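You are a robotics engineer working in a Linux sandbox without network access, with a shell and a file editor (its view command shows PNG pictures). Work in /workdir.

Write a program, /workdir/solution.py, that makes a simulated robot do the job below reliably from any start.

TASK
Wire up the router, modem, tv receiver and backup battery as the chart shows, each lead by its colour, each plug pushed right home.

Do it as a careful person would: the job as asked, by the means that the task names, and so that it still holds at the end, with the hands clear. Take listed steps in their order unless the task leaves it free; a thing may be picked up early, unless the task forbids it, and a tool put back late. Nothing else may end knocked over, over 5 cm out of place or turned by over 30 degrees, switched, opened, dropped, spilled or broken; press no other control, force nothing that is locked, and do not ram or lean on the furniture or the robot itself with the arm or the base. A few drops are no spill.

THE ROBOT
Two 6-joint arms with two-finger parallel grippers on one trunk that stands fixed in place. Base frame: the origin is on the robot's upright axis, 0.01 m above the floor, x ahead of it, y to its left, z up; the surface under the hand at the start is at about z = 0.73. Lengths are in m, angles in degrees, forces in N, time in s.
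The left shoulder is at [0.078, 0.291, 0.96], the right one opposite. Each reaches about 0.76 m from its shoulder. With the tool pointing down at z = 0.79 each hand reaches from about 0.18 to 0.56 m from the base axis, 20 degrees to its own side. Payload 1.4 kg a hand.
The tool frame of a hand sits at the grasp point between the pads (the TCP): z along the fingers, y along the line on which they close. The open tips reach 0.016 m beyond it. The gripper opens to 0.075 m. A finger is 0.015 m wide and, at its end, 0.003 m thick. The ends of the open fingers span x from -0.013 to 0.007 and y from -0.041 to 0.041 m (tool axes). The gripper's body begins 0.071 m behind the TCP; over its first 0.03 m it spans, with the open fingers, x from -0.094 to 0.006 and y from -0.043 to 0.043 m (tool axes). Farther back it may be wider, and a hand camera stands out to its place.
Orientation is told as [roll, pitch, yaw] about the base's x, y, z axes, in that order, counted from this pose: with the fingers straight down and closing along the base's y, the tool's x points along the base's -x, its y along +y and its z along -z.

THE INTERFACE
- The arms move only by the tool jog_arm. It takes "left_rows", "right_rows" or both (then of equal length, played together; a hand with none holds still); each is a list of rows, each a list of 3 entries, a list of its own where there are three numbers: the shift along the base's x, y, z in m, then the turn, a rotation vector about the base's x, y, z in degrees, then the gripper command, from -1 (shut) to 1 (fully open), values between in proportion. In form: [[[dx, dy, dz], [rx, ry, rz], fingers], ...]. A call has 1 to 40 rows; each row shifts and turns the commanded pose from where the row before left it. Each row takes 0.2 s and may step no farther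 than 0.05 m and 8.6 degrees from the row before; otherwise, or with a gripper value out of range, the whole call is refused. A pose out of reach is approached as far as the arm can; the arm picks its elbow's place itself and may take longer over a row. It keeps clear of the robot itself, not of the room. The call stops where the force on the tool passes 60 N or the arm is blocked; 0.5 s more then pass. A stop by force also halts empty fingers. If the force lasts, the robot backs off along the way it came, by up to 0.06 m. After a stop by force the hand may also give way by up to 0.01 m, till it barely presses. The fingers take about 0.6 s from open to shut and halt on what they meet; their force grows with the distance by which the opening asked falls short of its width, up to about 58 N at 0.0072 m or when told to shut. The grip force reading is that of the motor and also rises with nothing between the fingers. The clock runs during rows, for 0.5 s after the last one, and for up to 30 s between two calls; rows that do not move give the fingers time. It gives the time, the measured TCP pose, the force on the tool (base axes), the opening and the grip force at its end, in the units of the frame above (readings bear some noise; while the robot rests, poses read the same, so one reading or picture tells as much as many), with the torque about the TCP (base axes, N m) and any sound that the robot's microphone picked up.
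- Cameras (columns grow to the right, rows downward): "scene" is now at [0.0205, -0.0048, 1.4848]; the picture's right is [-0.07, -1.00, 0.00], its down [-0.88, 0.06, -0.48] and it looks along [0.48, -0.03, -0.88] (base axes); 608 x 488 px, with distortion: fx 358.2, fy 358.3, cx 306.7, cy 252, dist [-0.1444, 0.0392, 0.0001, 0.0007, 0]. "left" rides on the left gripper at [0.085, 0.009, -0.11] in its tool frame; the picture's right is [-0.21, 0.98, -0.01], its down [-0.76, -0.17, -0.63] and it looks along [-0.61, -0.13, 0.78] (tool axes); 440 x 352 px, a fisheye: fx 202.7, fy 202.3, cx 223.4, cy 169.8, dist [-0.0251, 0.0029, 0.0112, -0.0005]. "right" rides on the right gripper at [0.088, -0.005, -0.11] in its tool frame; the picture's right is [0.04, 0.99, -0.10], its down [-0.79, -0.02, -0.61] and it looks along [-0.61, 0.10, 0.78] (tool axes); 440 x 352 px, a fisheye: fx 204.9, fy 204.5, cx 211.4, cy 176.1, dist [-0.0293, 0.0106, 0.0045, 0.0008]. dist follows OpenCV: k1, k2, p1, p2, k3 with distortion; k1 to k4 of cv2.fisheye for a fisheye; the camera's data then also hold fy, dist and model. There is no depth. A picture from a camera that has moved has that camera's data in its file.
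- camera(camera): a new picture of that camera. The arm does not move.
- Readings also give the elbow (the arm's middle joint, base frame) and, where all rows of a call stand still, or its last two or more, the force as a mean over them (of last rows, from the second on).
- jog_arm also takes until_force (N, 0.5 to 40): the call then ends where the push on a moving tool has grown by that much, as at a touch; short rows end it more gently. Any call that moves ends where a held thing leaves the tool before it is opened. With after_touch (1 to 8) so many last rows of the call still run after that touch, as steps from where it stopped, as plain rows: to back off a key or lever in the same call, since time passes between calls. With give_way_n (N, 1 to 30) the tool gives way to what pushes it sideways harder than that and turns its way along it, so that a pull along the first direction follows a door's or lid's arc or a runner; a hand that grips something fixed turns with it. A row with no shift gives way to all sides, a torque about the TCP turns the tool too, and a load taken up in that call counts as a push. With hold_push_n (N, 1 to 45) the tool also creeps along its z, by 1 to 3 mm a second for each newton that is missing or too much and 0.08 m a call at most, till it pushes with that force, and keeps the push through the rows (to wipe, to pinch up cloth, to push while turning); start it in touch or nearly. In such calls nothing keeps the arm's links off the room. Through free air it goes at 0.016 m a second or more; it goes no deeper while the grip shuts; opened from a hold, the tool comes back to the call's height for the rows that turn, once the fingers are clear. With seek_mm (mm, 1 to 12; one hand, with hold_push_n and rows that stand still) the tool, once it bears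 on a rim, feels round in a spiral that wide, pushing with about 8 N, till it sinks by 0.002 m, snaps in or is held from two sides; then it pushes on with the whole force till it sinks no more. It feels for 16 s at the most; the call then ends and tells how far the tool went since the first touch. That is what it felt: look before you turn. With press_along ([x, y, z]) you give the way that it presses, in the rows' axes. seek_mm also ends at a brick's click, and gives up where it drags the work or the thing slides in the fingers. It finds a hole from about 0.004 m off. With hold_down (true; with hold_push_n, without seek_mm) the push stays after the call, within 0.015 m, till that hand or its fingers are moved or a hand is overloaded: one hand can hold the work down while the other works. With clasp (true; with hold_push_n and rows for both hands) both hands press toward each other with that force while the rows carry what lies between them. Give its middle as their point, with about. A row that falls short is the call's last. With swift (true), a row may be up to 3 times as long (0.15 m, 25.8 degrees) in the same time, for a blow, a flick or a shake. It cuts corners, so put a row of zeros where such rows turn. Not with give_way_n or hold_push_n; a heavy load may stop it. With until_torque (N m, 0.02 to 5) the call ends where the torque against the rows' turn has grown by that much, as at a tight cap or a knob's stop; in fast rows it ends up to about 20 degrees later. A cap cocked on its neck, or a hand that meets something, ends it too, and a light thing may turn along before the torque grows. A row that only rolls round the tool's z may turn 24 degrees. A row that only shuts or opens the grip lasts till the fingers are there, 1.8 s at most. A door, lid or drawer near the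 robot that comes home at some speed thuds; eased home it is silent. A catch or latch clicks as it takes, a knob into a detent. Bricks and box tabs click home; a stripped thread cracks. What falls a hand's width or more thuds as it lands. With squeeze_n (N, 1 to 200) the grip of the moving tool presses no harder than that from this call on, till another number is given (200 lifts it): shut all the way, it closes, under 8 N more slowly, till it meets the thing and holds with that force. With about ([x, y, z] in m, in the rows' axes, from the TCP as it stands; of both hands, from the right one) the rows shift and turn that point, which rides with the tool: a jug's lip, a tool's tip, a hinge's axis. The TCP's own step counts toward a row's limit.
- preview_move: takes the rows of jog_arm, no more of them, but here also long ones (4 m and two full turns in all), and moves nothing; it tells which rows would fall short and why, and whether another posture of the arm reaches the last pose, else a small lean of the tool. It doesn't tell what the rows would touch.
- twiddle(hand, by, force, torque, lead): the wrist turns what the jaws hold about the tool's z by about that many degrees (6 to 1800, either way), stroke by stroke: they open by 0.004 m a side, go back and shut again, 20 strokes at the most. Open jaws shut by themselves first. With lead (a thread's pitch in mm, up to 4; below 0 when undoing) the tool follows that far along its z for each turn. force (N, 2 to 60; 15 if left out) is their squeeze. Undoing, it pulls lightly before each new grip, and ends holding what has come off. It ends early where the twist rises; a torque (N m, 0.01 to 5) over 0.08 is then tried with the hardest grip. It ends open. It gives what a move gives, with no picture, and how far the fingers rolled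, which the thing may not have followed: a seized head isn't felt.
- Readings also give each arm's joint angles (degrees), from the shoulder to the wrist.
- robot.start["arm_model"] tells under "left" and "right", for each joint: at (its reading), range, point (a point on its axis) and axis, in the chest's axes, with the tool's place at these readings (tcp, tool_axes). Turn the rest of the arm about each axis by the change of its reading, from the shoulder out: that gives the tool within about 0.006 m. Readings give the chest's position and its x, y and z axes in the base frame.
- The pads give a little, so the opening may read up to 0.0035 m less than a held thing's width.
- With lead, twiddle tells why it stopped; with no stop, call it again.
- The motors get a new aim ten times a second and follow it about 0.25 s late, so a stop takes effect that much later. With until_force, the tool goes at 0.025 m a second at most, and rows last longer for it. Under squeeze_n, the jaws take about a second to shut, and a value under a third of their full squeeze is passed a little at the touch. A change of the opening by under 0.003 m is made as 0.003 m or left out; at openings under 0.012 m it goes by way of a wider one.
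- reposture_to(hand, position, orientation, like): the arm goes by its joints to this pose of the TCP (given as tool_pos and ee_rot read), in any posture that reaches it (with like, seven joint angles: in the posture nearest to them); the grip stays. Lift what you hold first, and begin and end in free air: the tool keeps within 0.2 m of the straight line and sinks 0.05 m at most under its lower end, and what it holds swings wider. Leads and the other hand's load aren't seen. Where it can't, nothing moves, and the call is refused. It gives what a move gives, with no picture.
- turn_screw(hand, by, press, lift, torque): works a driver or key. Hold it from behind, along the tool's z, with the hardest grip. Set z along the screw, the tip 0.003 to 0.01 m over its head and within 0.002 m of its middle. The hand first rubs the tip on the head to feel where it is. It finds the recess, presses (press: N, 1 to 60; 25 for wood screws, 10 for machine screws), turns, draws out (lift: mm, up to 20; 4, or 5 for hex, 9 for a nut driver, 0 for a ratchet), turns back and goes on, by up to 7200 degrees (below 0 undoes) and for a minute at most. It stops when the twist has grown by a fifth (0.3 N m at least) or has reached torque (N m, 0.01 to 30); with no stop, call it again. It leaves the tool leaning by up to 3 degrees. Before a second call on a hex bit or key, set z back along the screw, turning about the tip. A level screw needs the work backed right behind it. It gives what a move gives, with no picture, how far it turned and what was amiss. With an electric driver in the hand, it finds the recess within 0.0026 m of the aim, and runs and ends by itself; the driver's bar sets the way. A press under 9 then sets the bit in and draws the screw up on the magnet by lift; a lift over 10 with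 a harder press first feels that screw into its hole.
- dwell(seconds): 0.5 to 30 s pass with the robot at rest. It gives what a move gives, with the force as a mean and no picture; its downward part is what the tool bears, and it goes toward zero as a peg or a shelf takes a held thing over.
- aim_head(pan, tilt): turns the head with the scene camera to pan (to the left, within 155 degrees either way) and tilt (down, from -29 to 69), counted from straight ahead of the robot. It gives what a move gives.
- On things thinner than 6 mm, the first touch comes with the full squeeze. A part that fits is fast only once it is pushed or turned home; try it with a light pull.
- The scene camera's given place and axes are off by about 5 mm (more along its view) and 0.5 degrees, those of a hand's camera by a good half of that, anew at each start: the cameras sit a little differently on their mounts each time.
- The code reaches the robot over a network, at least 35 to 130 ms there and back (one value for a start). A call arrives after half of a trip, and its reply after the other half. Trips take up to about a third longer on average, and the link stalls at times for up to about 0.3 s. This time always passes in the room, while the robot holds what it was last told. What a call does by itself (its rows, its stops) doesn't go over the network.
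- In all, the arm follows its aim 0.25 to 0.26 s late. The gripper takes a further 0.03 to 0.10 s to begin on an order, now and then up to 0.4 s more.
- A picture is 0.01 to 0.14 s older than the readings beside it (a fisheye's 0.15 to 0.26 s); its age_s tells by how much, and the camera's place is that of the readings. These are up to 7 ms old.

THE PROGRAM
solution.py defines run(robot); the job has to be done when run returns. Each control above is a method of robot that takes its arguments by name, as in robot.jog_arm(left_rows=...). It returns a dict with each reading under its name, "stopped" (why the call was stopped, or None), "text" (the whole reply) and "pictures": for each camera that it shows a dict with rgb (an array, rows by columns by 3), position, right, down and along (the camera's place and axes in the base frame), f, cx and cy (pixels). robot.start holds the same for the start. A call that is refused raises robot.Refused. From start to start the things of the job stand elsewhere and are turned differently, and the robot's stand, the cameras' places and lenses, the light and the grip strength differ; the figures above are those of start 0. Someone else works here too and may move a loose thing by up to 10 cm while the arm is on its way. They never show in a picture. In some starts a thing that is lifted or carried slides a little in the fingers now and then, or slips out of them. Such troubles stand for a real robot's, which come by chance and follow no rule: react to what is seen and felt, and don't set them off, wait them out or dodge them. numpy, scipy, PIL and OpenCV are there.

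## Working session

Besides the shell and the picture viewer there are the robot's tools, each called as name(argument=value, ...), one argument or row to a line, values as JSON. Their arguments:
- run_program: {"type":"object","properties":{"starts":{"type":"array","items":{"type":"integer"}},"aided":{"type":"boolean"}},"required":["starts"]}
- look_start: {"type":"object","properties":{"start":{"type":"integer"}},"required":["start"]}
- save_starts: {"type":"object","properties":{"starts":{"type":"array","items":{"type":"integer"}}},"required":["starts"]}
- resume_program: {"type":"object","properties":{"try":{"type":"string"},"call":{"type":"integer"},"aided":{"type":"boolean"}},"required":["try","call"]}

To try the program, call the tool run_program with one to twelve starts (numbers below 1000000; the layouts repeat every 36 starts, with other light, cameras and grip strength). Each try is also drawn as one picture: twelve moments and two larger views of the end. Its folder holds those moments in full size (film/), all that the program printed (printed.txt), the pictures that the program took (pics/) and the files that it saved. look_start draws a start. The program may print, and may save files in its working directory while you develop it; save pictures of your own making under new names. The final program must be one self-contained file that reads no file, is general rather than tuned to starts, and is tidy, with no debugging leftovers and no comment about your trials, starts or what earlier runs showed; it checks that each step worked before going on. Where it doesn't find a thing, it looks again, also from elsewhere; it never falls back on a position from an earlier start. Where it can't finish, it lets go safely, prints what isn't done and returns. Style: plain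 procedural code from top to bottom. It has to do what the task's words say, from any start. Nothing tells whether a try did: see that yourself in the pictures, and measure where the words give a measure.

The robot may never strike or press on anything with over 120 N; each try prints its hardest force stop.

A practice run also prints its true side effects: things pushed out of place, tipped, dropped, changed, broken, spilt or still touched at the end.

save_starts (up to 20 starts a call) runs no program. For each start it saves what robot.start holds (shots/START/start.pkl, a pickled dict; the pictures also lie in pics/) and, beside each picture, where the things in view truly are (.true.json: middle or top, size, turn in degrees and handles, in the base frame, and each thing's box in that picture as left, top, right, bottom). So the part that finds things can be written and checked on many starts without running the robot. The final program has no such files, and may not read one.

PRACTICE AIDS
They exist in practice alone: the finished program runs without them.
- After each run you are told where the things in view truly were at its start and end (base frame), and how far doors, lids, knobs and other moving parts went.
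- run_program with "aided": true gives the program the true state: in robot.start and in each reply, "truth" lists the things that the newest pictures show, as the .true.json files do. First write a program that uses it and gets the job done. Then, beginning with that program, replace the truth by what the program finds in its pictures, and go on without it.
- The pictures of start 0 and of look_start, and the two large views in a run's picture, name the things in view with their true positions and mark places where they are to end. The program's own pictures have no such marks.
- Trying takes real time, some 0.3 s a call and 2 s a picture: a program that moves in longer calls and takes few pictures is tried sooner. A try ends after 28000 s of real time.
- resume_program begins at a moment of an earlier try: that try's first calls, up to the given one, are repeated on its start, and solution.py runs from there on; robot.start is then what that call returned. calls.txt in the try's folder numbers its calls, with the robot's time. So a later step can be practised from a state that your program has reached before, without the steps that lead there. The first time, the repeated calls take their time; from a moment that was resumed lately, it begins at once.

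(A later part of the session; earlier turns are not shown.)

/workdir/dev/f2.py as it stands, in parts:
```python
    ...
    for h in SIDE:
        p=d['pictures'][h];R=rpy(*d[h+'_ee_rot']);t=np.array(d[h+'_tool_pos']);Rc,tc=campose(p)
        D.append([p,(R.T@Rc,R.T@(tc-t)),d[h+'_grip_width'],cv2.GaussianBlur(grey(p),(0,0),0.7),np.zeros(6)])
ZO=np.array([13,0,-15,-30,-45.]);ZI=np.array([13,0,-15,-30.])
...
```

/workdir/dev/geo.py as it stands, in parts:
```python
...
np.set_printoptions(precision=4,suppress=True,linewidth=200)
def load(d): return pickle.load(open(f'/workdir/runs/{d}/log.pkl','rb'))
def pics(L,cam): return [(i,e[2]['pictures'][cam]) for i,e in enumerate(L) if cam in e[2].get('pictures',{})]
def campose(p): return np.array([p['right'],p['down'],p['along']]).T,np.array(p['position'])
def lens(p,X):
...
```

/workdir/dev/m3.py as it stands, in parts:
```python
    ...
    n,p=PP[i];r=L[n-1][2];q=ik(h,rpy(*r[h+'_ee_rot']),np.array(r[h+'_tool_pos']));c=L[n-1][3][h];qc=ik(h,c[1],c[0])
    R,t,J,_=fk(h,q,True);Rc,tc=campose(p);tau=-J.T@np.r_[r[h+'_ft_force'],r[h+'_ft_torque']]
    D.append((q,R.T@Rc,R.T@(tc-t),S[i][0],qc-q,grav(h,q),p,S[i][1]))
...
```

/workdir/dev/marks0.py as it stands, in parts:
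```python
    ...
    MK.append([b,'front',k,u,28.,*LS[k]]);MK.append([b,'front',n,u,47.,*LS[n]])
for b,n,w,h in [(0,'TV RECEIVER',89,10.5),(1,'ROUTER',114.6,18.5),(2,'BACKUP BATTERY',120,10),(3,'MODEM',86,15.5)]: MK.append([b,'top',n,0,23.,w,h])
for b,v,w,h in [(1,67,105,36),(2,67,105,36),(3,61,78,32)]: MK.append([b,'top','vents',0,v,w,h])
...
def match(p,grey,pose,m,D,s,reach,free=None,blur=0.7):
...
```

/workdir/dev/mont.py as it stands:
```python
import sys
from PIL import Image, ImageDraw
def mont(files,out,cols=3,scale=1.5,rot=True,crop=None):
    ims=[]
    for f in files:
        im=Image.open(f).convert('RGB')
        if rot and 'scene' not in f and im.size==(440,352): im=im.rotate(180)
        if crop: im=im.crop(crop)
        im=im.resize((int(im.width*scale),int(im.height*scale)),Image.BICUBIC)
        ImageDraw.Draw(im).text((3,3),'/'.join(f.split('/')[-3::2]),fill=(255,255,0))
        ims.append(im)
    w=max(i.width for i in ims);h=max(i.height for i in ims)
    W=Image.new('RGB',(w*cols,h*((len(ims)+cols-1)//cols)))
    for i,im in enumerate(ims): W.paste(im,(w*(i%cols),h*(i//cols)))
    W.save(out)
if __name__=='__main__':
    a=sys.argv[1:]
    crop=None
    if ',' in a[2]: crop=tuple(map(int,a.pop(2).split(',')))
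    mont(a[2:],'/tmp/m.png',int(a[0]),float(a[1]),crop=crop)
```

```bash
mkdir -p /workdir/dev/src; cd /workdir/dev/src; cat > 10_head.py <<'E'
"""Wires up the router corner: five leads, ten plugs, four boxes that stand screwed down in a row.

Places are told in the row's frame: its origin lies on the table below the middle of the boxes'
fronts, x points into the boxes, y to the left and z up. Poses are 4 x 4 matrices.
"""
from types import SimpleNamespace

import cv2
import numpy as np
from PIL import Image, ImageDraw, ImageFont
from scipy.ndimage import map_coordinates
from scipy.optimize import least_squares
from scipy.spatial.transform import Rotation

MM = 0.001
DEG = np.pi / 180
SIDE = {"left": 1, "right": -1}


# ---------------------------------------------------------------- geometry

def rot_x(a):
    return np.array([[1, 0, 0], [0, np.cos(a), -np.sin(a)], [0, np.sin(a), np.cos(a)]])


def rot_y(a):
    return np.array([[np.cos(a), 0, np.sin(a)], [0, 1, 0], [-np.sin(a), 0, np.cos(a)]])


def rot_z(a):
    return np.array([[np.cos(a), -np.sin(a), 0], [np.sin(a), np.cos(a), 0], [0, 0, 1]])


def make_pose(place, axes=np.eye(3)):
    pose = np.eye(4)
    pose[:3, :3], pose[:3, 3] = axes, place
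    return pose


def inverse(pose):
    return make_pose(-pose[:3, :3].T @ pose[:3, 3], pose[:3, :3].T)


def carry(pose, points):
    return np.asarray(points) @ pose[:3, :3].T + pose[:3, 3]


def shifted(pose, shift):
    return make_pose(pose[:3, 3] + shift, pose[:3, :3])


def nudged(pose, step):
    """The pose shifted by step[:3] and turned in place by the rotation vector step[3:6]."""
    return make_pose(pose[:3, 3] + step[:3], cv2.Rodrigues(np.array(step[3:6], float))[0] @ pose[:3, :3])


def step_between(start, goal):
    """The step that nudges one pose into another."""
    turn = Rotation.from_matrix(goal[:3, :3] @ start[:3, :3].T).as_rotvec()
    return np.r_[goal[:3, 3] - start[:3, 3], turn]


def unit(vectors):
    return vectors / (np.linalg.norm(vectors, axis=-1, keepdims=True) + 1e-12)


def wrapped(angle):
    return (angle + np.pi) % (2 * np.pi) - np.pi


# ---------------------------------------------------------------- cameras

def project(picture, camera, points):
    """The pixels at which a camera at that pose sees the points."""
    x, y, z = np.moveaxis((np.asarray(points) - camera[:3, 3]) @ camera[:3, :3], -1, 0)
    k = picture["dist"]
    if picture["model"] == "fisheye":
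        radius = np.hypot(x, y) + 1e-12
        angle = np.minimum(np.arctan2(radius, z), 1.5)
        gain = angle * np.polyval([k[3], k[2], k[1], k[0], 1], angle ** 2) / radius
        u, v = x * gain, y * gain
    else:
        x, y = x / z, y / z
        r2 = x * x + y * y
        gain = np.polyval([k[4], k[1], k[0], 1], r2)
        u = x * gain + 2 * k[2] * x * y + k[3] * (r2 + 2 * x * x)
        v = y * gain + 2 * k[3] * x * y + k[2] * (r2 + 2 * y * y)
    return np.stack([picture["f"] * u + picture["cx"], picture["fy"] * v + picture["cy"]], -1)


def rays_of(picture, pixels):
    """Unit rays, in the camera's axes, through the pixels."""
    flat = (np.asarray(pixels, float) - [picture["cx"], picture["cy"]]) / [picture["f"], picture["fy"]]
    k = np.array(picture["dist"], float)
    if picture["model"] == "fisheye":
        radius = angle = np.linalg.norm(flat, axis=-1, keepdims=True) + 1e-12
        for _ in range(8):
            angle = radius / np.polyval([k[3], k[2], k[1], k[0], 1], angle ** 2)
        return np.concatenate([flat / radius * np.sin(angle), np.cos(angle)], -1)
    flat = cv2.undistortPointsIter(flat.reshape(-1, 1, 2), np.eye(3), k, None, None, (3, 20, 1e-9)).reshape(flat.shape)
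    return unit(np.concatenate([flat, np.ones_like(flat[..., :1])], -1))


def told_camera(picture):
    """The camera's pose in the base frame as the picture's data tell it."""
    axes = np.column_stack([picture["right"], picture["down"], picture["along"]])
    return make_pose(picture["position"], Rotation.from_matrix(axes).as_matrix())


def grey_of(picture):
    return picture["rgb"].astype(np.float32) @ np.float32([0.3, 0.59, 0.11])


def sample(image, pixels):
    """The image's values at a two-dimensional array of pixels."""
    pixels = np.float32(pixels)
    return cv2.remap(image, pixels[..., 0], pixels[..., 1], cv2.INTER_LINEAR, borderMode=cv2.BORDER_REPLICATE)


def paint_hull(mask, pixels, value=1):
    cv2.fillConvexPoly(mask, cv2.convexHull(np.int32(np.round(np.clip(pixels, -4000, 4000) * 16))), value, shift=4)


def corners(xs, ys, zs):
    return np.array([[x, y, z] for x in xs for y in ys for z in zs], float)


E
cat > 20_row.py <<'E'
# ---------------------------------------------------------------- the row of boxes

# The boxes keep their middles whatever their size. Millimetres at size 1:
# name, middle y, width, depth, height, shade, the name's (y, depth, width, height) on the lid,
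# the same for the vents, and the sockets from left to right as (label, kind, y).
BOXES = [
    ("TV RECEIVER", 235, 110, 100, 58.7, 35, (0.4, 24.4, 86.6, 9.5), None,
     [("POWER", "round", 26.2), ("LAN", "network", -26.35)]),
    ("ROUTER", 85, 150, 100, 58.7, 190, (-0.2, 24.4, 113.4, 20.2), (2.2, 68.7, 104.8, 37),
     [("LAN", "network", 50.6), ("WAN", "network", 0), ("POWER", "round", -50.6)]),
    ("BACKUP BATTERY", -85, 150, 100, 62.9, 70, (-1, 24, 117, 9.7), (2.2, 68.7, 104.8, 37),
     [("5 V", "flat", 50.5), ("9 V", "round", 0), ("12 V", "round", -50.5)]),
    ("MODEM", -235, 110, 90, 58.7, 160, (0.8, 21.9, 84.4, 16.4), (1.9, 62.1, 76.9, 33.1),
     [("POWER", "round", 26.65), ("LAN", "network", -25.75)]),
]
LABELS = {"POWER": (0.1, 39.8, 8), "LAN": (0, 30.6, 10.7), "WAN": (0.8, 36, 11),
          "5 V": (0.25, 23.5, 11), "9 V": (0, 23.1, 11), "12 V": (-0.2, 31.8, 11)}
MOUTHS = {"round": (6.2, 6.2), "network": (13, 9.3), "flat": (13.3, 5.4)}
SOCKET_Z, LABEL_Z = 28, 46.9
DOTS_PER_MM = 4


def draw_mark(what, width, height, shade, margin):
    """A drawing of a socket, the vents or a word, with a margin of the box's shade round it."""
    shape = round((height + 2 * margin) * DOTS_PER_MM), round((width + 2 * margin) * DOTS_PER_MM)
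    y, x = (np.indices(shape) - (np.reshape(shape, (2, 1, 1)) - 1) / 2) / DOTS_PER_MM
    outside = np.hypot(x, y) - width / 2 if what == "round" else np.maximum(abs(x) - width / 2, abs(y) - height / 2)
    drawing = np.full(shape, shade, np.float32)
    if what in MOUTHS:
        drawing[outside < 0.5] = 130
        drawing[outside < 0] = 25
    elif what == "vents":
        pitch = width * 0.12
        drawing[(outside < 0) & (abs(x - np.round(x / pitch) * pitch) < width / 52)] = 25
    else:
        word = Image.new("L", (1300, 200))
        ImageDraw.Draw(word).text((20, 20), what, font=ImageFont.load_default(120), fill=255, stroke_width=3)
        ink = np.pad(np.float32(word.crop(word.getbbox())) / 255, 1)
        ink = sample(ink, np.dstack([(x / width + 0.5) * (ink.shape[1] - 2), (y / height + 0.5) * (ink.shape[0] - 2)]) + 0.5)
        drawing += ink * ((200 if shade < 100 else 25) - shade)
    return cv2.GaussianBlur(drawing, (0, 0), 0.3 * DOTS_PER_MM)


def on_box(box, offset, size):
    """The place of a point given in mm from the foot of the middle of a box's front."""
    middle = np.array([box[3] / 2, 0, 0])
    return ([0, box[1], 0] + middle + (offset - middle) * size) * MM


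def list_marks():
    """All that is printed on the boxes or cut into them, as flat marks that a camera can be placed by."""
    marks = []
    for box in BOXES:
        name, _, _, _, height, shade, title, vents, sockets = box
        front = dict(box=box, down=np.array([0, 0, -1.0]), out=np.array([-1.0, 0, 0]))
        lid = dict(box=box, down=np.array([-1.0, 0, 0]), out=np.array([0, 0, 1.0]))
        for label, kind, y in sockets:
            shift, *extent = LABELS[label]
            marks.append(SimpleNamespace(offset=[0, y, SOCKET_Z], drawing=draw_mark(kind, *MOUTHS[kind], shade, 4), **front))
            marks.append(SimpleNamespace(offset=[0, y + shift, LABEL_Z], drawing=draw_mark(label, *extent, shade, 4), **front))
        for what, spot in ((name, title), ("vents", vents)):
            if spot:
                marks.append(SimpleNamespace(offset=[spot[1], spot[0], height], drawing=draw_mark(what, *spot[2:], shade, 8), **lid))
    return marks


MARKS = list_marks()


def box_corners(box, size, margin=0.0):
    """The corners of a box, grown by a margin in mm."""
    _, _, width, depth, height = box[:5]
    return on_box(box, corners((-margin, depth + margin), (-width / 2 - margin, width / 2 + margin), (0, height + margin)), size)


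def peak_of(scores):
    """Where a map of scores peaks, to a fraction of a pixel, and how high."""
    j, i = np.add(np.unravel_index(scores[1:-1, 1:-1].argmax(), np.subtract(scores.shape, 2)), 1)
    s = scores[j - 1:j + 2, i - 1:i + 2]
    twist = (s[2, 2] + s[0, 0] - s[2, 0] - s[0, 2]) / 4
    bend = np.array([[s[1, 2] + s[1, 0] - 2 * s[1, 1], twist], [twist, s[2, 1] + s[0, 1] - 2 * s[1, 1]]])
    if np.linalg.det(bend) <= 1e-9:
        return np.array([i, j]), 0.0
    return [i, j] - np.clip(np.linalg.solve(bend, [s[1, 2] - s[1, 0], s[2, 1] - s[0, 1]]) / 2, -1, 1), s[1, 1]


def match_mark(picture, grey, camera, mark, size, reach, free=None):
    """The pixel, within reach of where it is expected, at which a mark shows, and how well it matches."""
    middle, right = on_box(mark.box, mark.offset, size), np.array([0, -1.0, 0])
    view = camera[:3, 3] - middle
    if unit(view) @ mark.out < 0.2 or -unit(view) @ camera[:3, 2] < 0.45:
        return None, 0.0
    dot = size * MM / DOTS_PER_MM
    half = (np.array(mark.drawing.shape[::-1]) - 1) / 2
    frame = project(picture, camera, middle + corners((-1, 0, 1), (-1, 0, 1), [0])[:, :2] * half * dot @ [right, mark.down])
    x0, y0 = np.maximum(np.floor(frame.min(0)), 0).astype(int)
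    x1, y1 = np.minimum(np.ceil(frame.max(0)) + 1, grey.shape[::-1]).astype(int)
    if x1 - x0 < 4 or y1 - y0 < 4:
        return None, 0.0
    rays = rays_of(picture, np.dstack(np.meshgrid(range(x0, x1), range(y0, y1)))) @ camera[:3, :3].T
    dots = (view - rays * (view @ mark.out / (rays @ mark.out))[..., None]) @ np.transpose([right, mark.down]) / dot
    inside = (abs(dots) < half).all(-1)
    usable = inside if free is None else inside & free[y0:y1, x0:x1]
    if usable.sum() < max(25, 0.5 * inside.sum()):
        return None, 0.0
    expected = sample(mark.drawing, cv2.resize(dots + half, None, fx=3, fy=3))
    expected = cv2.GaussianBlur(cv2.resize(expected, (x1 - x0, y1 - y0), interpolation=cv2.INTER_AREA), (0, 0), 0.8)
    window = np.pad(grey, reach, mode="edge")[y0:y1 + 2 * reach, x0:x1 + 2 * reach]
    scores = cv2.matchTemplate(window, expected, cv2.TM_CCOEFF_NORMED, mask=np.uint8(usable))
    shift, score = peak_of(np.where(abs(scores) <= 1, scores, 0))
    return frame[4] + shift - reach, score


def agreeing_turn(picture, camera, places, pixels):
    """The turn of the camera that most of some roughly matched marks agree on, and which these are."""
    wanted, seen = unit(places - camera[:3, 3]), rays_of(picture, pixels) @ camera[:3, :3].T
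    turns = [Rotation.align_vectors(wanted[[i, j]], seen[[i, j]])[0] for i in range(len(places)) for j in range(i)
             if seen[i] @ seen[j] < 0.9999]
    turns = [Rotation.identity()] + [turn for turn in turns if turn.magnitude() < 0.22]
    misses = np.array([np.linalg.norm(turn.apply(seen) - wanted, axis=1) for turn in turns])
    best = np.exp(-(misses / 0.025) ** 2).sum(1).argmax()
    return turns[best].as_rotvec(), misses[best] < 0.04


def place_camera(picture, guess, size, reaches, free=None, slack=0.03, size_slack=1e-6):
    """Finds a camera's pose in the row's frame, and the boxes' size, by the marks that it sees."""
    grey, camera, first_size = grey_of(picture), guess, size
    for reach in reaches:
        found = [(mark, *match_mark(picture, grey, camera, mark, size, reach, free)) for mark in MARKS]
        found = [match for match in found if match[2] > (0.55 if reach > 3 else 0.68)]
        if len(found) < 4:
            return None
        origins = np.array([on_box(mark.box, mark.offset, 0) for mark, _, _ in found])
        spans = np.array([on_box(mark.box, mark.offset, 1) for mark, _, _ in found]) - origins
        pixels = np.array([pixel for _, pixel, _ in found])
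        if reach > 10:
            turn, agree = agreeing_turn(picture, camera, origins + size * spans, pixels)
            camera, origins, spans, pixels = nudged(camera, np.r_[0, 0, 0, turn]), origins[agree], spans[agree], pixels[agree]

        def misfit(x):
            seen = project(picture, nudged(guess, x), origins + (first_size + x[6]) * spans)
            return np.r_[(seen - pixels).ravel(), 0.15 * x / np.repeat([slack, 4 * slack, size_slack], [3, 3, 1])]

        fit = least_squares(misfit, np.r_[step_between(guess, camera), size - first_size],
                            loss="cauchy", f_scale=min(2, 0.2 * reach), x_scale=[0.01] * 6 + [size_slack])
        camera, size = nudged(guess, fit.x), first_size + fit.x[6]
    good = np.linalg.norm(fit.fun[:-7].reshape(-1, 2), axis=1) < 0.6
    if good.sum() < max(5, 0.5 * len(good)):
        return None
    return SimpleNamespace(camera=camera, size=size, marks=good.sum(), score=sum(m[2] for m, ok in zip(found, good) if ok),
                           spread=0.15 ** 2 * np.linalg.inv(fit.jac.T @ fit.jac))


def find_row(picture):
    """The row's pose in the base frame, the head camera's pose in the row's frame, and the boxes' size."""
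    told, grey, cell = told_camera(picture), cv2.GaussianBlur(grey_of(picture), (0, 0), 1), 4 * MM
    pattern = np.full((36, 160), 120, np.float32)
    for box in BOXES:
        paint_hull(pattern, (box_corners(box, 0.98)[:, 1::-1] + [0.32, 0.02]) / cell, 1.15 * box[5])
    grid = corners(np.arange(0.25, 0.9, cell), np.arange(-0.7, 0.7, cell), [0.8])
    grid = grid.reshape(-1, len(np.arange(-0.7, 0.7, cell)), 3)
    options = []
    for yaw in np.arange(-30, 31, 2) * DEG:
        top_view = sample(grey, project(picture, told, grid @ rot_z(yaw).T))
        _, score, _, (i, j) = cv2.minMaxLoc(cv2.matchTemplate(top_view, pattern, cv2.TM_CCOEFF_NORMED))
        options.append((score, make_pose(rot_z(yaw) @ (grid[j, i] + [0.02, 0.32, -0.058]), rot_z(yaw))))
    guess = inverse(max(options, key=lambda option: option[0])[1]) @ told
    fits = [place_camera(picture, guess, size, (6, 3, 2), slack=0.01, size_slack=0.03) for size in (0.92, 0.96, 1.0, 1.04, 1.08)]
    fit = max(filter(None, fits), key=lambda fit: fit.score, default=None)
    if fit is None:
        return None
    row = told @ inverse(fit.camera)
    return make_pose(row[:3, 3], rot_z(np.arctan2(-row[0, 1], row[1, 1]))), fit.camera, fit.size


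E
cd ..; cat > build.py <<'E'
import sys,glob
src=''.join(open(f).read() for f in sorted(glob.glob('/workdir/dev/src/*.py'))).rstrip()+'\n'
open('/workdir/dev/lib.py','w').write(src)
if len(sys.argv)>1:
    if sys.argv[1]=='final': open('/workdir/solution.py','w').write(src)
    else: open('/workdir/solution.py','w').write(src+'\n\n'+''.join(open('/workdir/dev/'+f).read() for f in sys.argv[1:] if f!='dev')+open('/workdir/dev/wrap.py').read())
E
python3 build.py; cat > t1.py <<'E'
from lib import *
from geo import load,pics,save
import time
for s in range(12):
    L=load(f'004_start{s}');p=pics(L,'scene')[-1][1];T=L[-1][2]['truth']
    z=np.median([t['foot_top_z'][0] for t in T if 'plug' in t['name']]); sc=np.mean([t['size'][2] for t in T if 'plug' in t['name']])/0.0476
    t=time.time();row,cam,size=find_row(p);e=step_between(inverse(row)@told_camera(p),cam)
    print(s,row[:3,3],round(np.arctan2(row[1,0],row[0,0])/DEG,1),round(size,3),'true',z,round(sc,3),e[3:]/DEG,round(time.time()-t,1))
E
python3 t1.py
```

```text
0 [ 0.4834 -0.0208  0.7366] -2.4 0.998 true 0.73 1.0 [ 0.3589 -0.4727  0.0015] 0.5
1 [0.4677 0.0435 0.7303] 9.0 0.92 true 0.73 0.916 [ 0.3172 -0.6832  0.0019] 0.5
2 [ 0.4466 -0.1367  0.7515] -6.8 1.023 true 0.745 1.021 [ 0.1486 -0.3967  0.0005] 0.4
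3 [0.4723 0.0121 0.7414] 3.4 0.996 true 0.7315 1.0 [-0.4894 -0.7321 -0.0031] 0.5
4 [ 0.4862 -0.0966  0.755 ] -6.4 0.927 true 0.747 0.926 [ 0.4714 -0.1762  0.0007] 0.4
5 [ 0.4851 -0.0018  0.749 ] 13.8 1.042 true 0.741 1.042 [ 0.3152 -0.5624  0.0015] 0.5
6 [0.529  0.1249 0.7298] 3.1 0.943 true 0.732 0.937 [ 0.4169 -0.2742  0.001 ] 0.5
7 [ 0.4721 -0.052   0.7396] -11.4 1.01 true 0.736 1.011 [ 0.3099 -0.3026  0.0008] 0.4
8 [ 0.4822 -0.0646  0.7492] -1.9 0.968 true 0.75 0.968 [ 0.1957 -0.1378  0.0002] 0.4
9 [0.4931 0.0727 0.7471] 0.1 0.944 true 0.742 0.947 [-0.079   0.0627  0.    ] 0.4
10 [0.5018 0.1651 0.7578] 10.5 0.963 true 0.75 0.968 [ 0.2984 -0.2732  0.0007] 0.4
11 [0.5491 0.0227 0.7409] -4.1 0.953 true 0.738 0.947 [ 0.68    0.1304 -0.0008] 0.4
```

```bash
cd /workdir/dev/src; cat > 30_arm.py <<'E'
# ---------------------------------------------------------------- the arms

# Joint angles count from the posture with the upper arm upright, the forearm ahead and the tool down.
FINGERS_DOWN = np.diag([-1.0, 1, -1])
LINKS = np.array([[20, 0, 0], [0, 0, 264], [245, 0, 60], [0, 0, -74], [0, 0, 0], [-44, 0, -166.3]]) * MM
JOINT_TURNS = (rot_z, rot_y, rot_y, rot_y, rot_x, rot_z)
JOINT_RANGE = np.array([[-148, 148], [-88, 118], [-76, 85], [-178, -2], [-88, 88], [-118, 118]]) * DEG

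# The fingers are wedges. Their outline in the tool's frame, in mm: by z, the thickness and the front edge's x.
FINGER_BACK, FINGER_END = 6, 16
FINGER_Z = [-60, -45, -30, -15, 0, 13, 16]
FINGER_THICKNESS = [27, 21, 14.8, 8.5, 4.7, 2.7, 2.2]
FINGER_FRONT = [-75, -52, -39.5, -30, -20, -8, -3]

# What the readings may be off by: the row's place and yaw, then for each arm its joints' zeros and their sag.
ERROR_SIZES = np.r_[[8 * MM] * 3, 0.7 * DEG, np.tile(np.array([1, 1.5, 1.5, 2.5, 2.5, 3, 1, 1, 1]) * DEG, 2)]
ERRORS_OF = {"left": slice(4, 13), "right": slice(13, 22)}


def shoulder_of(hand):
    return np.array([0.06, 0.3 * SIDE[hand], 0.96])


def tool_at(hand, joints):
    """The tool's pose in the base frame at these joint angles."""
    place, axes = shoulder_of(hand), np.eye(3)
    for turn, angle, link in zip(JOINT_TURNS, joints, LINKS):
        axes = axes @ turn(angle)
        place = place + axes @ link
    return make_pose(place, axes @ FINGERS_DOWN)


def joints_for(hand, tool):
    """The joint angles for a tool pose in the base frame; out of reach, the elbow is straight."""
    axes = tool[:3, :3] @ FINGERS_DOWN
    wrist = tool[:3, 3] - axes @ LINKS[5] - shoulder_of(hand)
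    swing = np.arctan2(wrist[1], wrist[0])
    m = rot_z(-swing) @ axes
    pitch, lean, roll = np.arctan2(m[0, 2], m[2, 2]), -np.arcsin(m[1, 2]), np.arctan2(m[1, 0], m[1, 1])
    out, _, up = rot_z(-swing) @ wrist - LINKS[0] - rot_y(pitch) @ LINKS[3]
    upper, fore = LINKS[1, 2], np.linalg.norm(LINKS[2])
    bend = np.arccos(np.clip((out ** 2 + up ** 2 - upper ** 2 - fore ** 2) / (2 * upper * fore), -1, 1))
    lift = np.arctan2(out, up) - np.arctan2(fore * np.sin(bend), upper + fore * np.cos(bend))
    elbow = bend - np.arctan2(LINKS[2, 0], LINKS[2, 2])
    return np.array([swing, lift, elbow, pitch - lift - elbow, lean, roll])


def joint_errors(errors, hand, joints):
    """How far the joints truly are from their readings: zeros, and sag by the weight that each bears."""
    zeros, sag = np.split(errors[ERRORS_OF[hand]], [6])
    upper, fore, tool = np.cumsum(joints[1:4])
    loads = np.array([0.6 * np.sin(upper) + 0.4 * np.cos(fore), np.cos(fore) - 0.3 * np.sin(tool), -np.sin(tool)])
    return zeros + np.r_[0, sag * loads, 0, 0]


def row_pose(job, errors):
    return nudged(job.row, np.r_[errors[:3], 0, 0, errors[3]])


def true_pose(job, hand, reading, errors=None):
    """Where in the row's frame the tool truly is when it reads like this."""
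    errors = job.errors if errors is None else errors
    joints = joints_for(hand, reading)
    return inverse(row_pose(job, errors)) @ tool_at(hand, joints + joint_errors(errors, hand, joints))


def joints_to_read(job, hand, tool):
    """The joint readings at which the tool truly has this pose in the row's frame."""
    joints = joints_for(hand, row_pose(job, job.errors) @ tool)
    return joints - joint_errors(job.errors, hand, joints)


def leeway(job, hand, tool):
    """How far the joint nearest to its end is from it, with the tool at this pose."""
    joints = joints_to_read(job, hand, tool)
    room = np.minimum(joints - JOINT_RANGE[:, 0], JOINT_RANGE[:, 1] - joints)
    return (room - np.array([0, 0, 12, 0, 0, 0]) * DEG).min()


def learn(job, misfit, noise):
    """Improves the known errors by one measurement; misfit(errors) is nought where they explain it."""
    errors = job.errors
    for _ in range(2):
        miss = misfit(errors)
        slopes = np.transpose([(misfit(errors + step) - miss) / 1e-5 for step in 1e-5 * np.eye(len(errors))])
        gain = job.doubt @ slopes.T @ np.linalg.inv(slopes @ job.doubt @ slopes.T + noise)
        errors = job.errors - gain @ (miss + slopes @ (job.errors - errors))
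    job.errors, job.doubt = errors, job.doubt - gain @ slopes @ job.doubt


def read_pose(job, hand):
    axes = Rotation.from_euler("xyz", job.state[hand + "_ee_rot"], degrees=True).as_matrix()
    return make_pose(job.state[hand + "_tool_pos"], axes @ FINGERS_DOWN)


def tool_now(job, hand):
    return true_pose(job, hand, read_pose(job, hand))


def force_now(job, hand):
    return job.row[:3, :3].T @ job.state[hand + "_ft_force"]


def tips_in_tool(tilt):
    """The fingertips' frame: between their lowest corners, level when the fingers lean ahead by the tilt."""
    return make_pose(np.array([FINGER_BACK, 0, FINGER_END]) * MM, FINGERS_DOWN @ rot_y(tilt))


def tool_for(place, yaw, tilt):
    """The tool pose with the fingertips at a place, leaning by the tilt toward the heading yaw."""
    return make_pose(place, rot_z(yaw)) @ inverse(tips_in_tool(tilt))


def finger_corners(opening, side, margin=0.0):
    """Points in the tool's frame whose hull holds one finger, grown by a margin in mm."""
    return np.vstack([corners((front, FINGER_BACK), side * (opening / 2 / MM + np.array([-margin, thick + margin])), [z + margin])
                      for z, thick, front in zip(FINGER_Z, FINGER_THICKNESS, FINGER_FRONT)]) * MM


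# ---------------------------------------------------------------- moving

def fell_short(reply):
    return any("out of reach" in key for key in reply)


def send(job, hand, steps, **options):
    """Plays steps (shift and rotation vector, base axes) on one hand; tells whether all were made."""
    fingers = float(np.clip(job.opening[hand] / 0.0375 - 1, -1, 1))
    for first in range(0, len(steps), 40):
        part = steps[first:first + 40]
        rows = [[step[:3].tolist(), (step[3:] / DEG).tolist(), fingers] for step in part]
        job.state = job.robot.jog_arm(**{hand + "_rows": rows}, **options)
        if job.state["stopped"] or fell_short(job.state) or "hold_push_n" in options:
            job.aim[hand] = read_pose(job, hand)
            return False
        for step in part:
            job.aim[hand] = nudged(job.aim[hand], step)
    return True


def steps_through(aims, stride):
    steps = []
    for start, goal in zip(aims, aims[1:]):
        step = step_between(start, goal)
        count = max(1, int(np.ceil(max(np.linalg.norm(step[:3]) / stride, np.linalg.norm(step[3:]) / (8 * DEG)))))
        steps += [step / count] * count
    return steps


def move(job, hand, *poses, stride=0.035, **options):
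    """Takes the tool through true poses in the row's frame."""
    aims = [tool_at(hand, joints_to_read(job, hand, pose)) for pose in poses]
    return send(job, hand, steps_through([job.aim[hand]] + aims, stride), **options)


def set_fingers(job, hand, opening, rows=1, **options):
    job.opening[hand] = opening
    send(job, hand, [np.zeros(6)] * rows, **options)


def look(job, camera):
    if camera in SIDE:
        send(job, camera, [np.zeros(6)])
    return job.robot.camera(camera=camera)["pictures"][camera]


# ---------------------------------------------------------------- placing the hands by their cameras

def clear_of_hand(job, hand, picture, margin=2.0):
    """Which pixels of a hand's picture show neither the hand nor the dark outside the lens."""
    mask = np.zeros(picture["rgb"].shape[:2], np.uint8)
    cv2.circle(mask, (round(picture["cx"]), round(picture["cy"])), 212, 1, -1)
    for side in (1, -1):
        outline = project(picture, job.mount[hand], finger_corners(job.state[hand + "_grip_width"], side, margin))
        for first in range(0, len(outline) - 4, 4):
            paint_hull(mask, outline[first:first + 8], 0)
    body = corners((-94, 8), np.linspace(-1, 1, 7) * (35 + 500 * job.state[hand + "_grip_width"]), (-58, -200)) * MM
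    paint_hull(mask, project(picture, job.mount[hand], body), 0)
    return mask > 0


def finger_edges(opening):
    """Points on the fingers' outline as their camera sees it, with points just along and just outside it."""
    def outline(z, out):
        half = opening / 2 / MM
        outer = np.c_[z * 0 + FINGER_BACK, half + np.interp(z, FINGER_Z, FINGER_THICKNESS) + out, z]
        inner = np.c_[np.interp(z, FINGER_Z, FINGER_FRONT), z * 0 + half - out, z][5:]
        end = [[FINGER_BACK, half + 1.1 + z[-1] - 13, FINGER_END + out]] * 4
        one = np.vstack([outer, inner, end]) * MM
        return np.vstack([one, one * [1, -1, 1]])
    z = np.linspace(-44, 13, 20)
    return outline(z, 0), outline(z + 0.1, 0), outline(z, 0.1)


def find_mount(picture, grey, told, opening):
    """Where a hand's camera truly sits on the tool, by the outline of the dark fingers."""
    points, along, outside = finger_edges(opening)
    pixels = project(picture, told, points)
    normals = unit(project(picture, told, along) - pixels)[:, ::-1] * [1, -1]
    normals *= np.sign(((project(picture, told, outside) - pixels) * normals).sum(1))[:, None]

    def rise(at):
        return sample(grey, at + normals) - sample(grey, at - normals)

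    shifts = corners(range(-18, 19), range(-18, 19), [0])[:, None, :2]
    pixels = pixels + shifts[np.clip(rise(pixels + shifts), -10, 25).sum(1).argmax()]
    slack, step = np.repeat([3 * MM, 0.4 * DEG], 3), np.zeros(6)
    for reach in (5, 3, 2):
        tried = pixels + np.arange(-reach, reach + 0.01, 0.125)[:, None, None] * normals
        rises = rise(tried)
        weights = np.maximum(rises - 0.7 * rises.max(0), 1e-9)[..., None]
        edges, clear = (tried * weights).sum(0) / weights.sum(0), rises.max(0) > 12

        def misfit(x):
            across = ((project(picture, nudged(told, x * slack), points) - edges) * normals).sum(1)
            return np.r_[across * clear / 0.3, x]

        step = least_squares(misfit, step, loss="soft_l1", f_scale=1.5).x
        pixels = project(picture, nudged(told, step * slack), points)
    return nudged(told, step * slack)


def place_hand(job, hand, picture, reading=None, reaches=(7, 3, 2)):
    """The tool's true pose by the boxes in its camera's picture, or None; the arm's errors are learnt from it."""
    reading = read_pose(job, hand) if reading is None else reading
    guess = true_pose(job, hand, reading) @ job.mount[hand]
    fit = place_camera(picture, guess, job.size, reaches, clear_of_hand(job, hand, picture),
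                       slack=reaches[0] * MM, size_slack=job.size_doubt)
    if fit is None:
        return None
    if fit.marks >= 8:
        share = job.size_doubt ** 2 / (job.size_doubt ** 2 + 0.001 ** 2)
        job.size += share * (fit.size - job.size)
        job.size_doubt = np.sqrt(job.size_doubt ** 2 + share * (fit.spread[6, 6] - job.size_doubt ** 2))
    noise = 4 * fit.spread[:6, :6] + np.diag(np.repeat([1.5 * MM, 0.4 * DEG], 3) ** 2)
    learn(job, lambda errors: step_between(fit.camera, true_pose(job, hand, reading, errors) @ job.mount[hand]), noise)
    return fit.camera @ inverse(job.mount[hand])


def calibrate(job, hand):
    """Shows a hand's camera the boxes from several sides, to learn its mount and the arm's errors."""
    side, shots = SIDE[hand], []
    job.opening[hand] = 0.06
    for x, y, z, yaw, tilt in ((-0.14, 0.26, 0.13, -45, 5), (-0.09, 0.2, 0.1, 0, 30), (-0.03, 0.16, 0.13, -10, 55),
                               (-0.06, 0.04, 0.1, -20, 35), (-0.1, 0.08, 0.11, 45, 25), (-0.1, 0.16, 0.16, 10, 0)):
        pose = tool_for([x, y * side, z], yaw * side * DEG, tilt * DEG)
        if leeway(job, hand, pose) > 3 * DEG:
            move(job, hand, pose)
            shots.append((look(job, hand), read_pose(job, hand)))
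    brightest = np.sort([grey_of(picture) for picture, _ in shots], axis=0)[-3:].mean(0)
    job.mount[hand] = find_mount(shots[0][0], brightest, job.mount[hand], job.state[hand + "_grip_width"])
    return sum(place_hand(job, hand, *shot, reaches=(30, 8, 3, 2)) is not None for shot in shots)


def park(job, hand):
    """Takes a hand up and out to its side, out of the head camera's view of the table."""
    goal = np.array([80 * SIDE[hand], 5, 5, -10, 0, 0]) * DEG
    raised = shifted(job.aim[hand], [0, 0, max(0, 0.88 - job.aim[hand][2, 3])])
    start = joints_for(hand, raised)
    if abs(start - goal).max() > 4 * DEG:
        start = np.clip(start, *(JOINT_RANGE + [3 * DEG, -3 * DEG]).T)
        path = [tool_at(hand, joints) for joints in np.linspace(start, goal, 5)]
        send(job, hand, steps_through([job.aim[hand]] + path, 0.048))


def begin(robot):
    """What the program knows, as it stands at the start."""
    job = SimpleNamespace(robot=robot, state=robot.start, opening={hand: 0.06 for hand in SIDE},
                          errors=np.zeros(len(ERROR_SIZES)), doubt=np.diag(ERROR_SIZES ** 2), size_doubt=0.006)
    job.aim = {hand: read_pose(job, hand) for hand in SIDE}
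    job.mount = {hand: inverse(job.aim[hand]) @ told_camera(robot.start["pictures"][hand]) for hand in SIDE}
    return job


E
cd ..; cat > wrap.py <<'E'


import pickle as _pk, sys as _sys, traceback as _tb, copy as _cp
np.set_printoptions(precision=4,suppress=True,linewidth=200)
_JOB=[None]
class _Log:
    def __init__(s,robot):
        s.r=robot; s.log=[('start',{},dict(robot.start),None,'')]; s.start=robot.start; s.Refused=robot.Refused
    def __getattr__(s,n):
        f=getattr(s.r,n)
        def g(**k):
            r=f(**k); j=_JOB[0]; snap=None
            if j is not None:
                snap=_cp.deepcopy({a:b for a,b in vars(j).items() if a not in('robot','scene','clutter')}) if n=='camera' else {'aim':dict(j.aim)}
            e=dict(r)
            if n=='camera': e['pictures']={c:{a:b for a,b in p.items() if a!='rgb'}|{'png':cv2.imencode('.png',p['rgb'])[1]} for c,p in r['pictures'].items()}
            s.log.append((n,k,e,snap,'/'.join(x.name for x in _tb.extract_stack()[-7:-1])))
            return r
        return g
_run=run; _begin=begin; _print=print; _OUT=[None]
def begin(robot):
    _JOB[0]=_begin(robot); return _JOB[0]
def note(*a):
    j=_JOB[0]; _print(f"[{len(j.robot.log)-1} {j.state['clock']}]" if j else '',*a,file=_OUT[0],flush=True)
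def print(*a):
    note('PRINT',*a); _print(*a)
def run(robot):
    R=_Log(robot); _OUT[0]=open('out.txt','w')
    try: _run(R)
    except Exception: note(_tb.format_exc()); raise
    finally:
        _pk.dump(R.log,open('log.pkl','wb')); _OUT[0].close()
E
python3 - <<'E'
s=open('geo.py').read()
s=s.replace("""def load(d): return pickle.load(open(f'/workdir/runs/{d}/log.pkl','rb'))""","""class Pic(dict):
    def __missing__(s,k):
        if k!='rgb': raise KeyError(k)
        return cv2.imdecode(s['png'],1)
def load(d):
    L=pickle.load(open(f'/workdir/runs/{d}/log.pkl','rb'))
    for e in L:
        for c,p in list(e[2].get('pictures',{}).items()): e[2]['pictures'][c]=Pic(p)
    return L
def jobat(L,i):
    from types import SimpleNamespace
    import copy
    return SimpleNamespace(**copy.deepcopy(L[i][3]))""")
open('geo.py','w').write(s)
E
cat > x1.py <<'E'
def truth(job,name):
    out=[]
    W=inverse(row_pose(job,job.errors))
    for t in job.state['truth']:
        if name in t['name'] and 'plug' in t['name']:
            out.append((carry(W,t['centre']),(t['yaw']+90)*DEG+np.arctan2(W[1,0],W[0,0]),t))
    return out
def show(job,h,tag,name):
    s=job.state
    T=tool_now(job,h)@tips_in_tool(30*DEG)
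    t=min(truth(job,name),key=lambda t:np.linalg.norm(t[0]-T[:3,3]),default=None)
    note(tag,'tips',(T[:3,3]/MM).round(1),'plug',t and ((t[0]/MM).round(1),round(t[1]/DEG)%180,t[2]['tilt']),'F',force_now(job,h).round(1),'w',s[h+'_grip_width'],s['stopped'],{k:v for k,v in s.items() if k not in job.robot.start and 'allow' not in k and 'mean' not in k})
def socket(job,i):
    return [on_box(b,[0,s[2],SOCKET_Z],job.size) for b in BOXES for s in b[8]][i]
def startup(robot):
    job=begin(robot)
    for h in SIDE: park(job,h)
    job.row,job.head,job.size=find_row(look(job,'scene'))
    for h in SIDE:
        m=job.mount[h]
        n=calibrate(job,h); park(job,h); note(h,n,job.size,job.size_doubt,step_between(m,job.mount[h])/np.repeat([MM,DEG],3))
    note(job.errors[:3]/MM,job.errors[3:]/DEG,row_pose(job,job.errors)[:3,3])
    look(job,'scene'); send(job,'left',[np.zeros(6)])
    return job
def run(robot):
    job=startup(robot)
    h='left';TILT=30*DEG
    for n,(p,yaw,t) in enumerate(truth(job,'green')[::-1]):
        d=np.array([np.cos(yaw),np.sin(yaw),0]);g=p*[1,1,0]-0.009*d
        job.opening[h]=0.028
        move(job,h,tool_for(g+[0,0,.12],yaw,TILT),tool_for(g+[0,0,.02],yaw,TILT));look(job,h)
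        move(job,h,tool_for(g+[0,0,-.012],yaw,TILT),stride=0.004,until_force=8);show(job,h,'down','green');look(job,h);show(job,h,'down','green')
        set_fingers(job,h,0,2);show(job,h,'shut','green');look(job,h)
        move(job,h,tool_for(g+[0,0,.05],yaw,TILT));look(job,h);show(job,h,'up','green')
        S=socket(job,[4,6][n])
        P=tool_for(S+[-0.06,0,-0.006],0,TILT)
        move(job,h,shifted(P,[-.03,0,0.02]),P)
        for it in range(4):
            T=place_hand(job,h,look(job,h));show(job,h,'pre','green')
            G=tool_for(S+[-0.045,0,-0.006],0,TILT)
            e=step_between(T,G);note('err',e/np.repeat([MM,DEG],3))
            P=nudged(P,e*(1 if it==0 else .7))
            if it<3: move(job,h,P)
        ax=job.row[:3,0]
        if n==0:
            for i in range(16):
                send(job,h,[np.r_[ax*0.003,0,0,0]]);show(job,h,'push','green')
                if i%3==2: T=place_hand(job,h,look(job,h)); note(((T@tips_in_tool(TILT))[:3,3]-S)/MM)
                if force_now(job,h)[0]<-35: break
        else:
            send(job,h,[np.zeros(6)]*10,hold_push_n=25,seek_mm=5,press_along=ax.tolist());show(job,h,'seek','green');note(job.state['text'])
        T=place_hand(job,h,look(job,h)); note(((T@tips_in_tool(TILT))[:3,3]-S)/MM);show(job,h,'after','green')
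        set_fingers(job,h,0.026);show(job,h,'open','green')
        move(job,h,shifted(tool_now(job,h),[-.015,0,.04]));look(job,h);show(job,h,'away','green')
        move(job,h,shifted(tool_now(job,h),[-.05,0,.08]))
    park(job,h);look(job,'scene')
E
python3 build.py x1.py
cat > last.sh <<'E'
cd /workdir; ls -d runs/* | tail -1
E
```

```text
(no output)
```

run_program(
  starts=[0],
  aided=true,
)

```text
start 0: the program ran to its end; ended at 154 s after 134 calls; force stops 0; side effects: none; picture: runs/007_start0/film.png
truly, at the start (base frame, m): blue lead middle [0.55, 0.386, 0.733]; blue network plug middle [0.45, 0.409, 0.736], turned 61.0 degrees; blue network plug middle [0.451, 0.438, 0.736], turned 70.0 degrees; red lead middle [0.471, 0.291, 0.732]; red round plug middle [0.323, 0.261, 0.736], turned 41.0 degrees; red flat plug middle [0.329, 0.346, 0.735], turned 81.0 degrees; green lead middle [0.313, 0.064, 0.733]; green round plug middle [0.321, 0.185, 0.736], turned -17.0 degrees; green round plug middle [0.402, 0.135, 0.736], turned -33.0 degrees; black lead middle [0.572, -0.394, 0.733]; black round plug middle [0.515, -0.462, 0.736], turned 103.0 degrees; black round plug middle [0.465, -0.444, 0.736], turned 119.0 degrees; yellow lead middle [0.501, -0.453, 0.735]; yellow network plug middle [0.349, -0.493, 0.736], turned 90.0 degrees; yellow network plug middle [0.345, -0.401, 0.736], turned 46.0 degrees
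truly, at the end (base frame, m): blue lead middle [0.55, 0.386, 0.733]; blue network plug middle [0.45, 0.409, 0.736], turned 61.0 degrees; blue network plug middle [0.451, 0.438, 0.736], turned 70.0 degrees; red lead middle [0.471, 0.291, 0.732]; red round plug middle [0.323, 0.261, 0.736], turned 41.0 degrees; red flat plug middle [0.329, 0.346, 0.735], turned 81.0 degrees; green lead middle [0.342, -0.117, 0.734]; green round plug middle [0.45, -0.106, 0.742], turned -89.0 degrees; green round plug middle [0.402, -0.027, 0.736], turned -27.0 degrees; black lead middle [0.572, -0.394, 0.733]; black round plug middle [0.515, -0.462, 0.736], turned 103.0 degrees; black round plug middle [0.465, -0.444, 0.736], turned 119.0 degrees; yellow lead middle [0.501, -0.453, 0.735]; yellow network plug middle [0.349, -0.493, 0.736], turned 90.0 degrees; yellow network plug middle [0.345, -0.401, 0.736], turned 46.0 degrees
```

```bash
cd /workdir; D=$(ls -d runs/* | tail -1); cut -c1-330 $D/out.txt | grep -v '^right_\|^chest\|^head\|^left_' ; python3 dev/mont.py 6 1.5 120,80,320,260 $(ls $D/pics/*.png | grep -v 000_ | grep -v scene | tail -n +13)
```

```text
[22 30.8] left 6 0.9988891694454651 0.001047383596749596 [-1.8085  2.129   0.3178 -0.0583  0.3083  0.0529]
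[41 54.1] right 6 0.9993308212502696 0.0007604675787278236 [-0.1312 -1.1337  3.5511 -0.2175  0.1553 -0.1152]
[41 54.1] [ 0.3167 -6.7205 -2.0457] [-0.6423 -0.312  -1.3718  0.514  -1.0162 -0.2189  2.2279  0.0765  0.2491  0.5932 -0.7999 -0.233  -0.059   0.893  -0.2925  3.246  -0.0967 -0.0459  0.5364] [ 0.4838 -0.0276  0.7345]
[47 63.0] down tips [-92.3 146.9   1.9] plug (array([-90.3, 158. ,   1.5]), 60, 90) F [-1.6  0.9  6.4] w 0.0279 None {}
[49 63.8] down tips [-92.3 146.9   2. ] plug (array([-90.3, 158. ,   1.5]), 60, 90) F [-1.2  1.8  7.9] w 0.0279 None {}
[50 65.2] shut tips [-91.1 146.1   2. ] plug (array([-91.4, 158.9,   1.5]), 61, 90) F [-1.4  0.9  6.4] w 0.0111 None {}
[55 68.0] up tips [-99.2 148.6  43. ] plug (array([-98.5, 160.6,  41.5]), 61, 90) F [ 0.3  0.7 -2.5] w 0.0111 None {}
[58 71.6] pre tips [-65.1  36.1  22.3] plug (array([-61.9,  43.2,  20.7]), 1, 90) F [-4.   2.9  1.4] w 0.0111 None {}
[58 71.6] err [20.9598 -2.0587  2.1193 -1.1348  1.2612 -0.2636]
[61 73.5] pre tips [-40.2  30.3  26. ] plug (array([-36.9,  38. ,  24.9]), 0, 89) F [-4.7  2.8  1.2] w 0.0111 None {}
[61 73.5] err [-3.9681  3.178  -2.8925  0.6671  0.4404  0.1678]
[64 75.5] pre tips [-42.6  32.   25.1] plug (array([-39.2,  39.2,  23.9]), 0, 89) F [-2.6  0.5  0.7] w 0.0111 None {}
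[64 75.5] err [-2.0481  1.9185 -1.8912  0.5366  0.1301  0.2159]
[67 77.4] pre tips [-44.2  33.   24. ] plug (array([-41.5,  40.3,  23. ]), 0, 88) F [-3.   3.2  0.3] w 0.0111 None {}
[67 77.4] err [-0.8612  0.9546 -0.8424  0.2031 -0.1267  0.212 ]
[68 78.5] push tips [-43.1  33.3  23.4] plug (array([-40.5,  40.3,  23. ]), 0, 88) F [-7.8  5.   1.4] w 0.0111 None {}
[69 79.4] push tips [-38.9  32.9  23.8] plug (array([-35.5,  40.6,  23. ]), 0, 88) F [-6.8  5.   0.6] w 0.0111 None {}
[70 80.2] push tips [-36.5  32.7  23.2] plug (array([-33.5,  40.7,  23. ]), 0, 88) F [-4.1  3.1  1. ] w 0.0111 None {}
[72 81.0] [-36.589   -1.2957  -5.4513]
[73 82.1] push tips [-32.3  33.8  24. ] plug (array([-29.7,  41.1,  23. ]), 0, 89) F [-4.2  2.4  0.4] w 0.0111 None {}
[74 82.9] push tips [-30.2  34.3  23.8] plug (array([-27.8,  42.2,  23. ]), 0, 88) F [-9.1  5.6  1. ] w 0.0111 None {}
[75 83.8] push tips [-29.6  34.7  23.9] plug (array([-26.8,  42.3,  23. ]), 0, 88) F [-7.4  3.5  1. ] w 0.0111 None {}
[77 84.6] [-29.9387   0.3153  -4.3889]
[78 85.7] push tips [-29.4  34.9  24.1] plug (array([-26.9,  42.4,  24. ]), 0, 87) F [-8.4  5.   2. ] w 0.0111 None {}
[79 86.5] push tips [-29.4  35.1  24.4] plug (array([-26.9,  42.4,  24. ]), 0, 87) F [-7.4  3.9  2.7] w 0.0111 None {}
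[80 87.3] push tips [-29.2  35.1  24.6] plug (array([-26.9,  42.4,  24. ]), 0, 86) F [-8.6  3.7  2.6] w 0.0111 None {}
[82 88.2] [-30.054    0.6259  -3.3421]
[83 89.2] push tips [-28.9  35.3  24.7] plug (array([-27. ,  42.6,  24. ]), 179, 86) F [-6.5  0.7  5. ] w 0.0111 None {}
[84 90.0] push tips [-28.9  35.4  24.8] plug (array([-27. ,  42.6,  24. ]), 179, 86) F [-8.5  5.1  5.1] w 0.0111 None {}
[85 90.9] push tips [-28.7  35.6  24.9] plug (array([-27. ,  42.6,  25. ]), 179, 85) F [-14.6   7.2   6. ] w 0.0111 None {}
[87 91.7] [-30.0699   0.8337  -2.4552]
[88 92.8] push tips [-28.7  35.8  25.3] plug (array([-27.1,  42.7,  25.1]), 179, 84) F [-11.9   5.1   5. ] w 0.0111 None {}
[89 93.6] push tips [-28.6  35.7  25.4] plug (array([-27.1,  42.7,  25.1]), 179, 84) F [-11.    4.3   5.2] w 0.0111 None {}
[90 94.5] push tips [-28.5  35.7  25.5] plug (array([-27.1,  42.7,  25.1]), 179, 83) F [-14.1   6.5   6.2] w 0.0111 None {}
[92 95.3] [-29.902    1.1139  -1.6861]
[93 96.4] push tips [-28.5  35.8  25.8] plug (array([-27.3,  43. ,  25.1]), 178, 83) F [-12.1   4.7   5.9] w 0.0111 None {}
[95 97.2] [-29.8474   1.2112  -1.5944]
[95 97.2] after tips [-28.6  35.8  25.9] plug (array([-27.4,  43.2,  25.1]), 178, 83) F [-12.4   3.3   5.7] w 0.0111 None {}
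[96 98.5] open tips [-20.5  33.   27.6] plug (array([-27.4,  42.2,  17.1]), 3, 105) F [-11.1   2.3   5.3] w 0.026 None {}
[99 100.3] away tips [-33.8  31.9  62.5] plug (array([-27.4,  42.2,  17.1]), 3, 105) F [ 4.2 -2.7 -1.2] w 0.026 None {}
[104 108.6] down tips [-175.9  192.1   -0.7] plug (array([-174.5,  196. ,    2.1]), 75, 90) F [ 0.1 -0.6  0.4] w 0.0292 stopped in row 9 (left hand): the force on the tool changed by as much as was asked; the commanded pose now lies on the row's line, as far along as the tool got {'stopped in row 9 (left hand)': "the force on th
[106 109.5] down tips [-176.   191.7   -0.8] plug (array([-174.5,  196. ,    2.1]), 75, 90) F [-0.2  0.1  0.9] w 0.0292 None {}
[107 110.8] shut tips [-175.9  191.    -0.7] plug (array([-178.5,  195.8,    2.1]), 77, 90) F [-0.3 -0.6  1.2] w 0.0111 None {}
[112 113.7] up tips [-179.4  195.    44.7] plug (array([-182.6,  198.6,   47.1]), 77, 90) F [-1.3  0.3 -1.5] w 0.0109 None {}
[115 117.7] pre tips [-61.4 -83.3  25.7] plug (array([-65.5, -74.5,  24.1]), 1, 90) F [-4.7  5.6  0.9] w 0.0109 None {}
[115 117.7] err [16.3611 -3.2284 -1.7336 -0.5813  0.5434 -0.2947]
[118 119.6] pre tips [-41.8 -89.9  25.5] plug (array([-45. , -80.6,  24.1]), 0, 90) F [-6.3  6.4  1.2] w 0.0109 None {}
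[118 119.6] err [-3.2952  3.2983 -2.1103  0.6216  0.9277  0.015 ]
[121 121.5] pre tips [-43.5 -88.4  24.4] plug (array([-47. , -79.8,  23.1]), 0, 89) F [-4.9  5.5 -0.4] w 0.0109 None {}
[121 121.5] err [-1.8106  1.8497 -1.4842  0.1644  0.2779  0.0454]
[124 123.4] pre tips [-44.4 -87.8  23.7] plug (array([-47.9, -80. ,  23.1]), 0, 89) F [ 1.1 -0.7  0.4] w 0.0109 None {}
[124 123.4] err [-1.1779  1.6852 -0.9198  0.1714 -0.0478  0.0903]
[125 143.8] seek tips [-22.6 -84.8  22.3] plug (array([-28. , -77.9,  23.1]), 179, 84) F [-8.9  2.4  4.3] w 0.0109 None {'left hand out of reach, approached as far as the arm can': 'row 10 (row 10: the arm is stretched; short by 0.0 m and 0.0 degrees)', 'the left tool went since the first touch': [-0.0002, 0.0002, 0.0002]}
[125 143.8] clock: 143.8
left hand out of reach, approached as far as the arm can: row 10 (row 10: the arm is stretched; short by 0.0 m and 0.0 degrees)
left joints allow a turn about the tool's z of: [0.0, -10.0]
the left tool went since the first touch: [-0.0002, 0.0002, 0.0002]
[127 144.7] [-24.2223  -0.3497  -4.6693]
[127 144.7] after tips [-22.9 -84.8  22.5] plug (array([-28.2, -77.5,  22.8]), 179, 84) F [-8.1  2.7  3.9] w 0.0109 None {}
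[128 145.9] open tips [-25.2 -89.6  22.5] plug (array([-31.2, -77.7,   7.8]), 4, 93) F [-7.9  2.3  4.6] w 0.026 None {}
[131 147.8] away tips [-23.9 -90.7  41.8] plug (array([-31.2, -77.7,   7.8]), 4, 93) F [ 4.1 -4.2 -1.6] w 0.026 None {}
```

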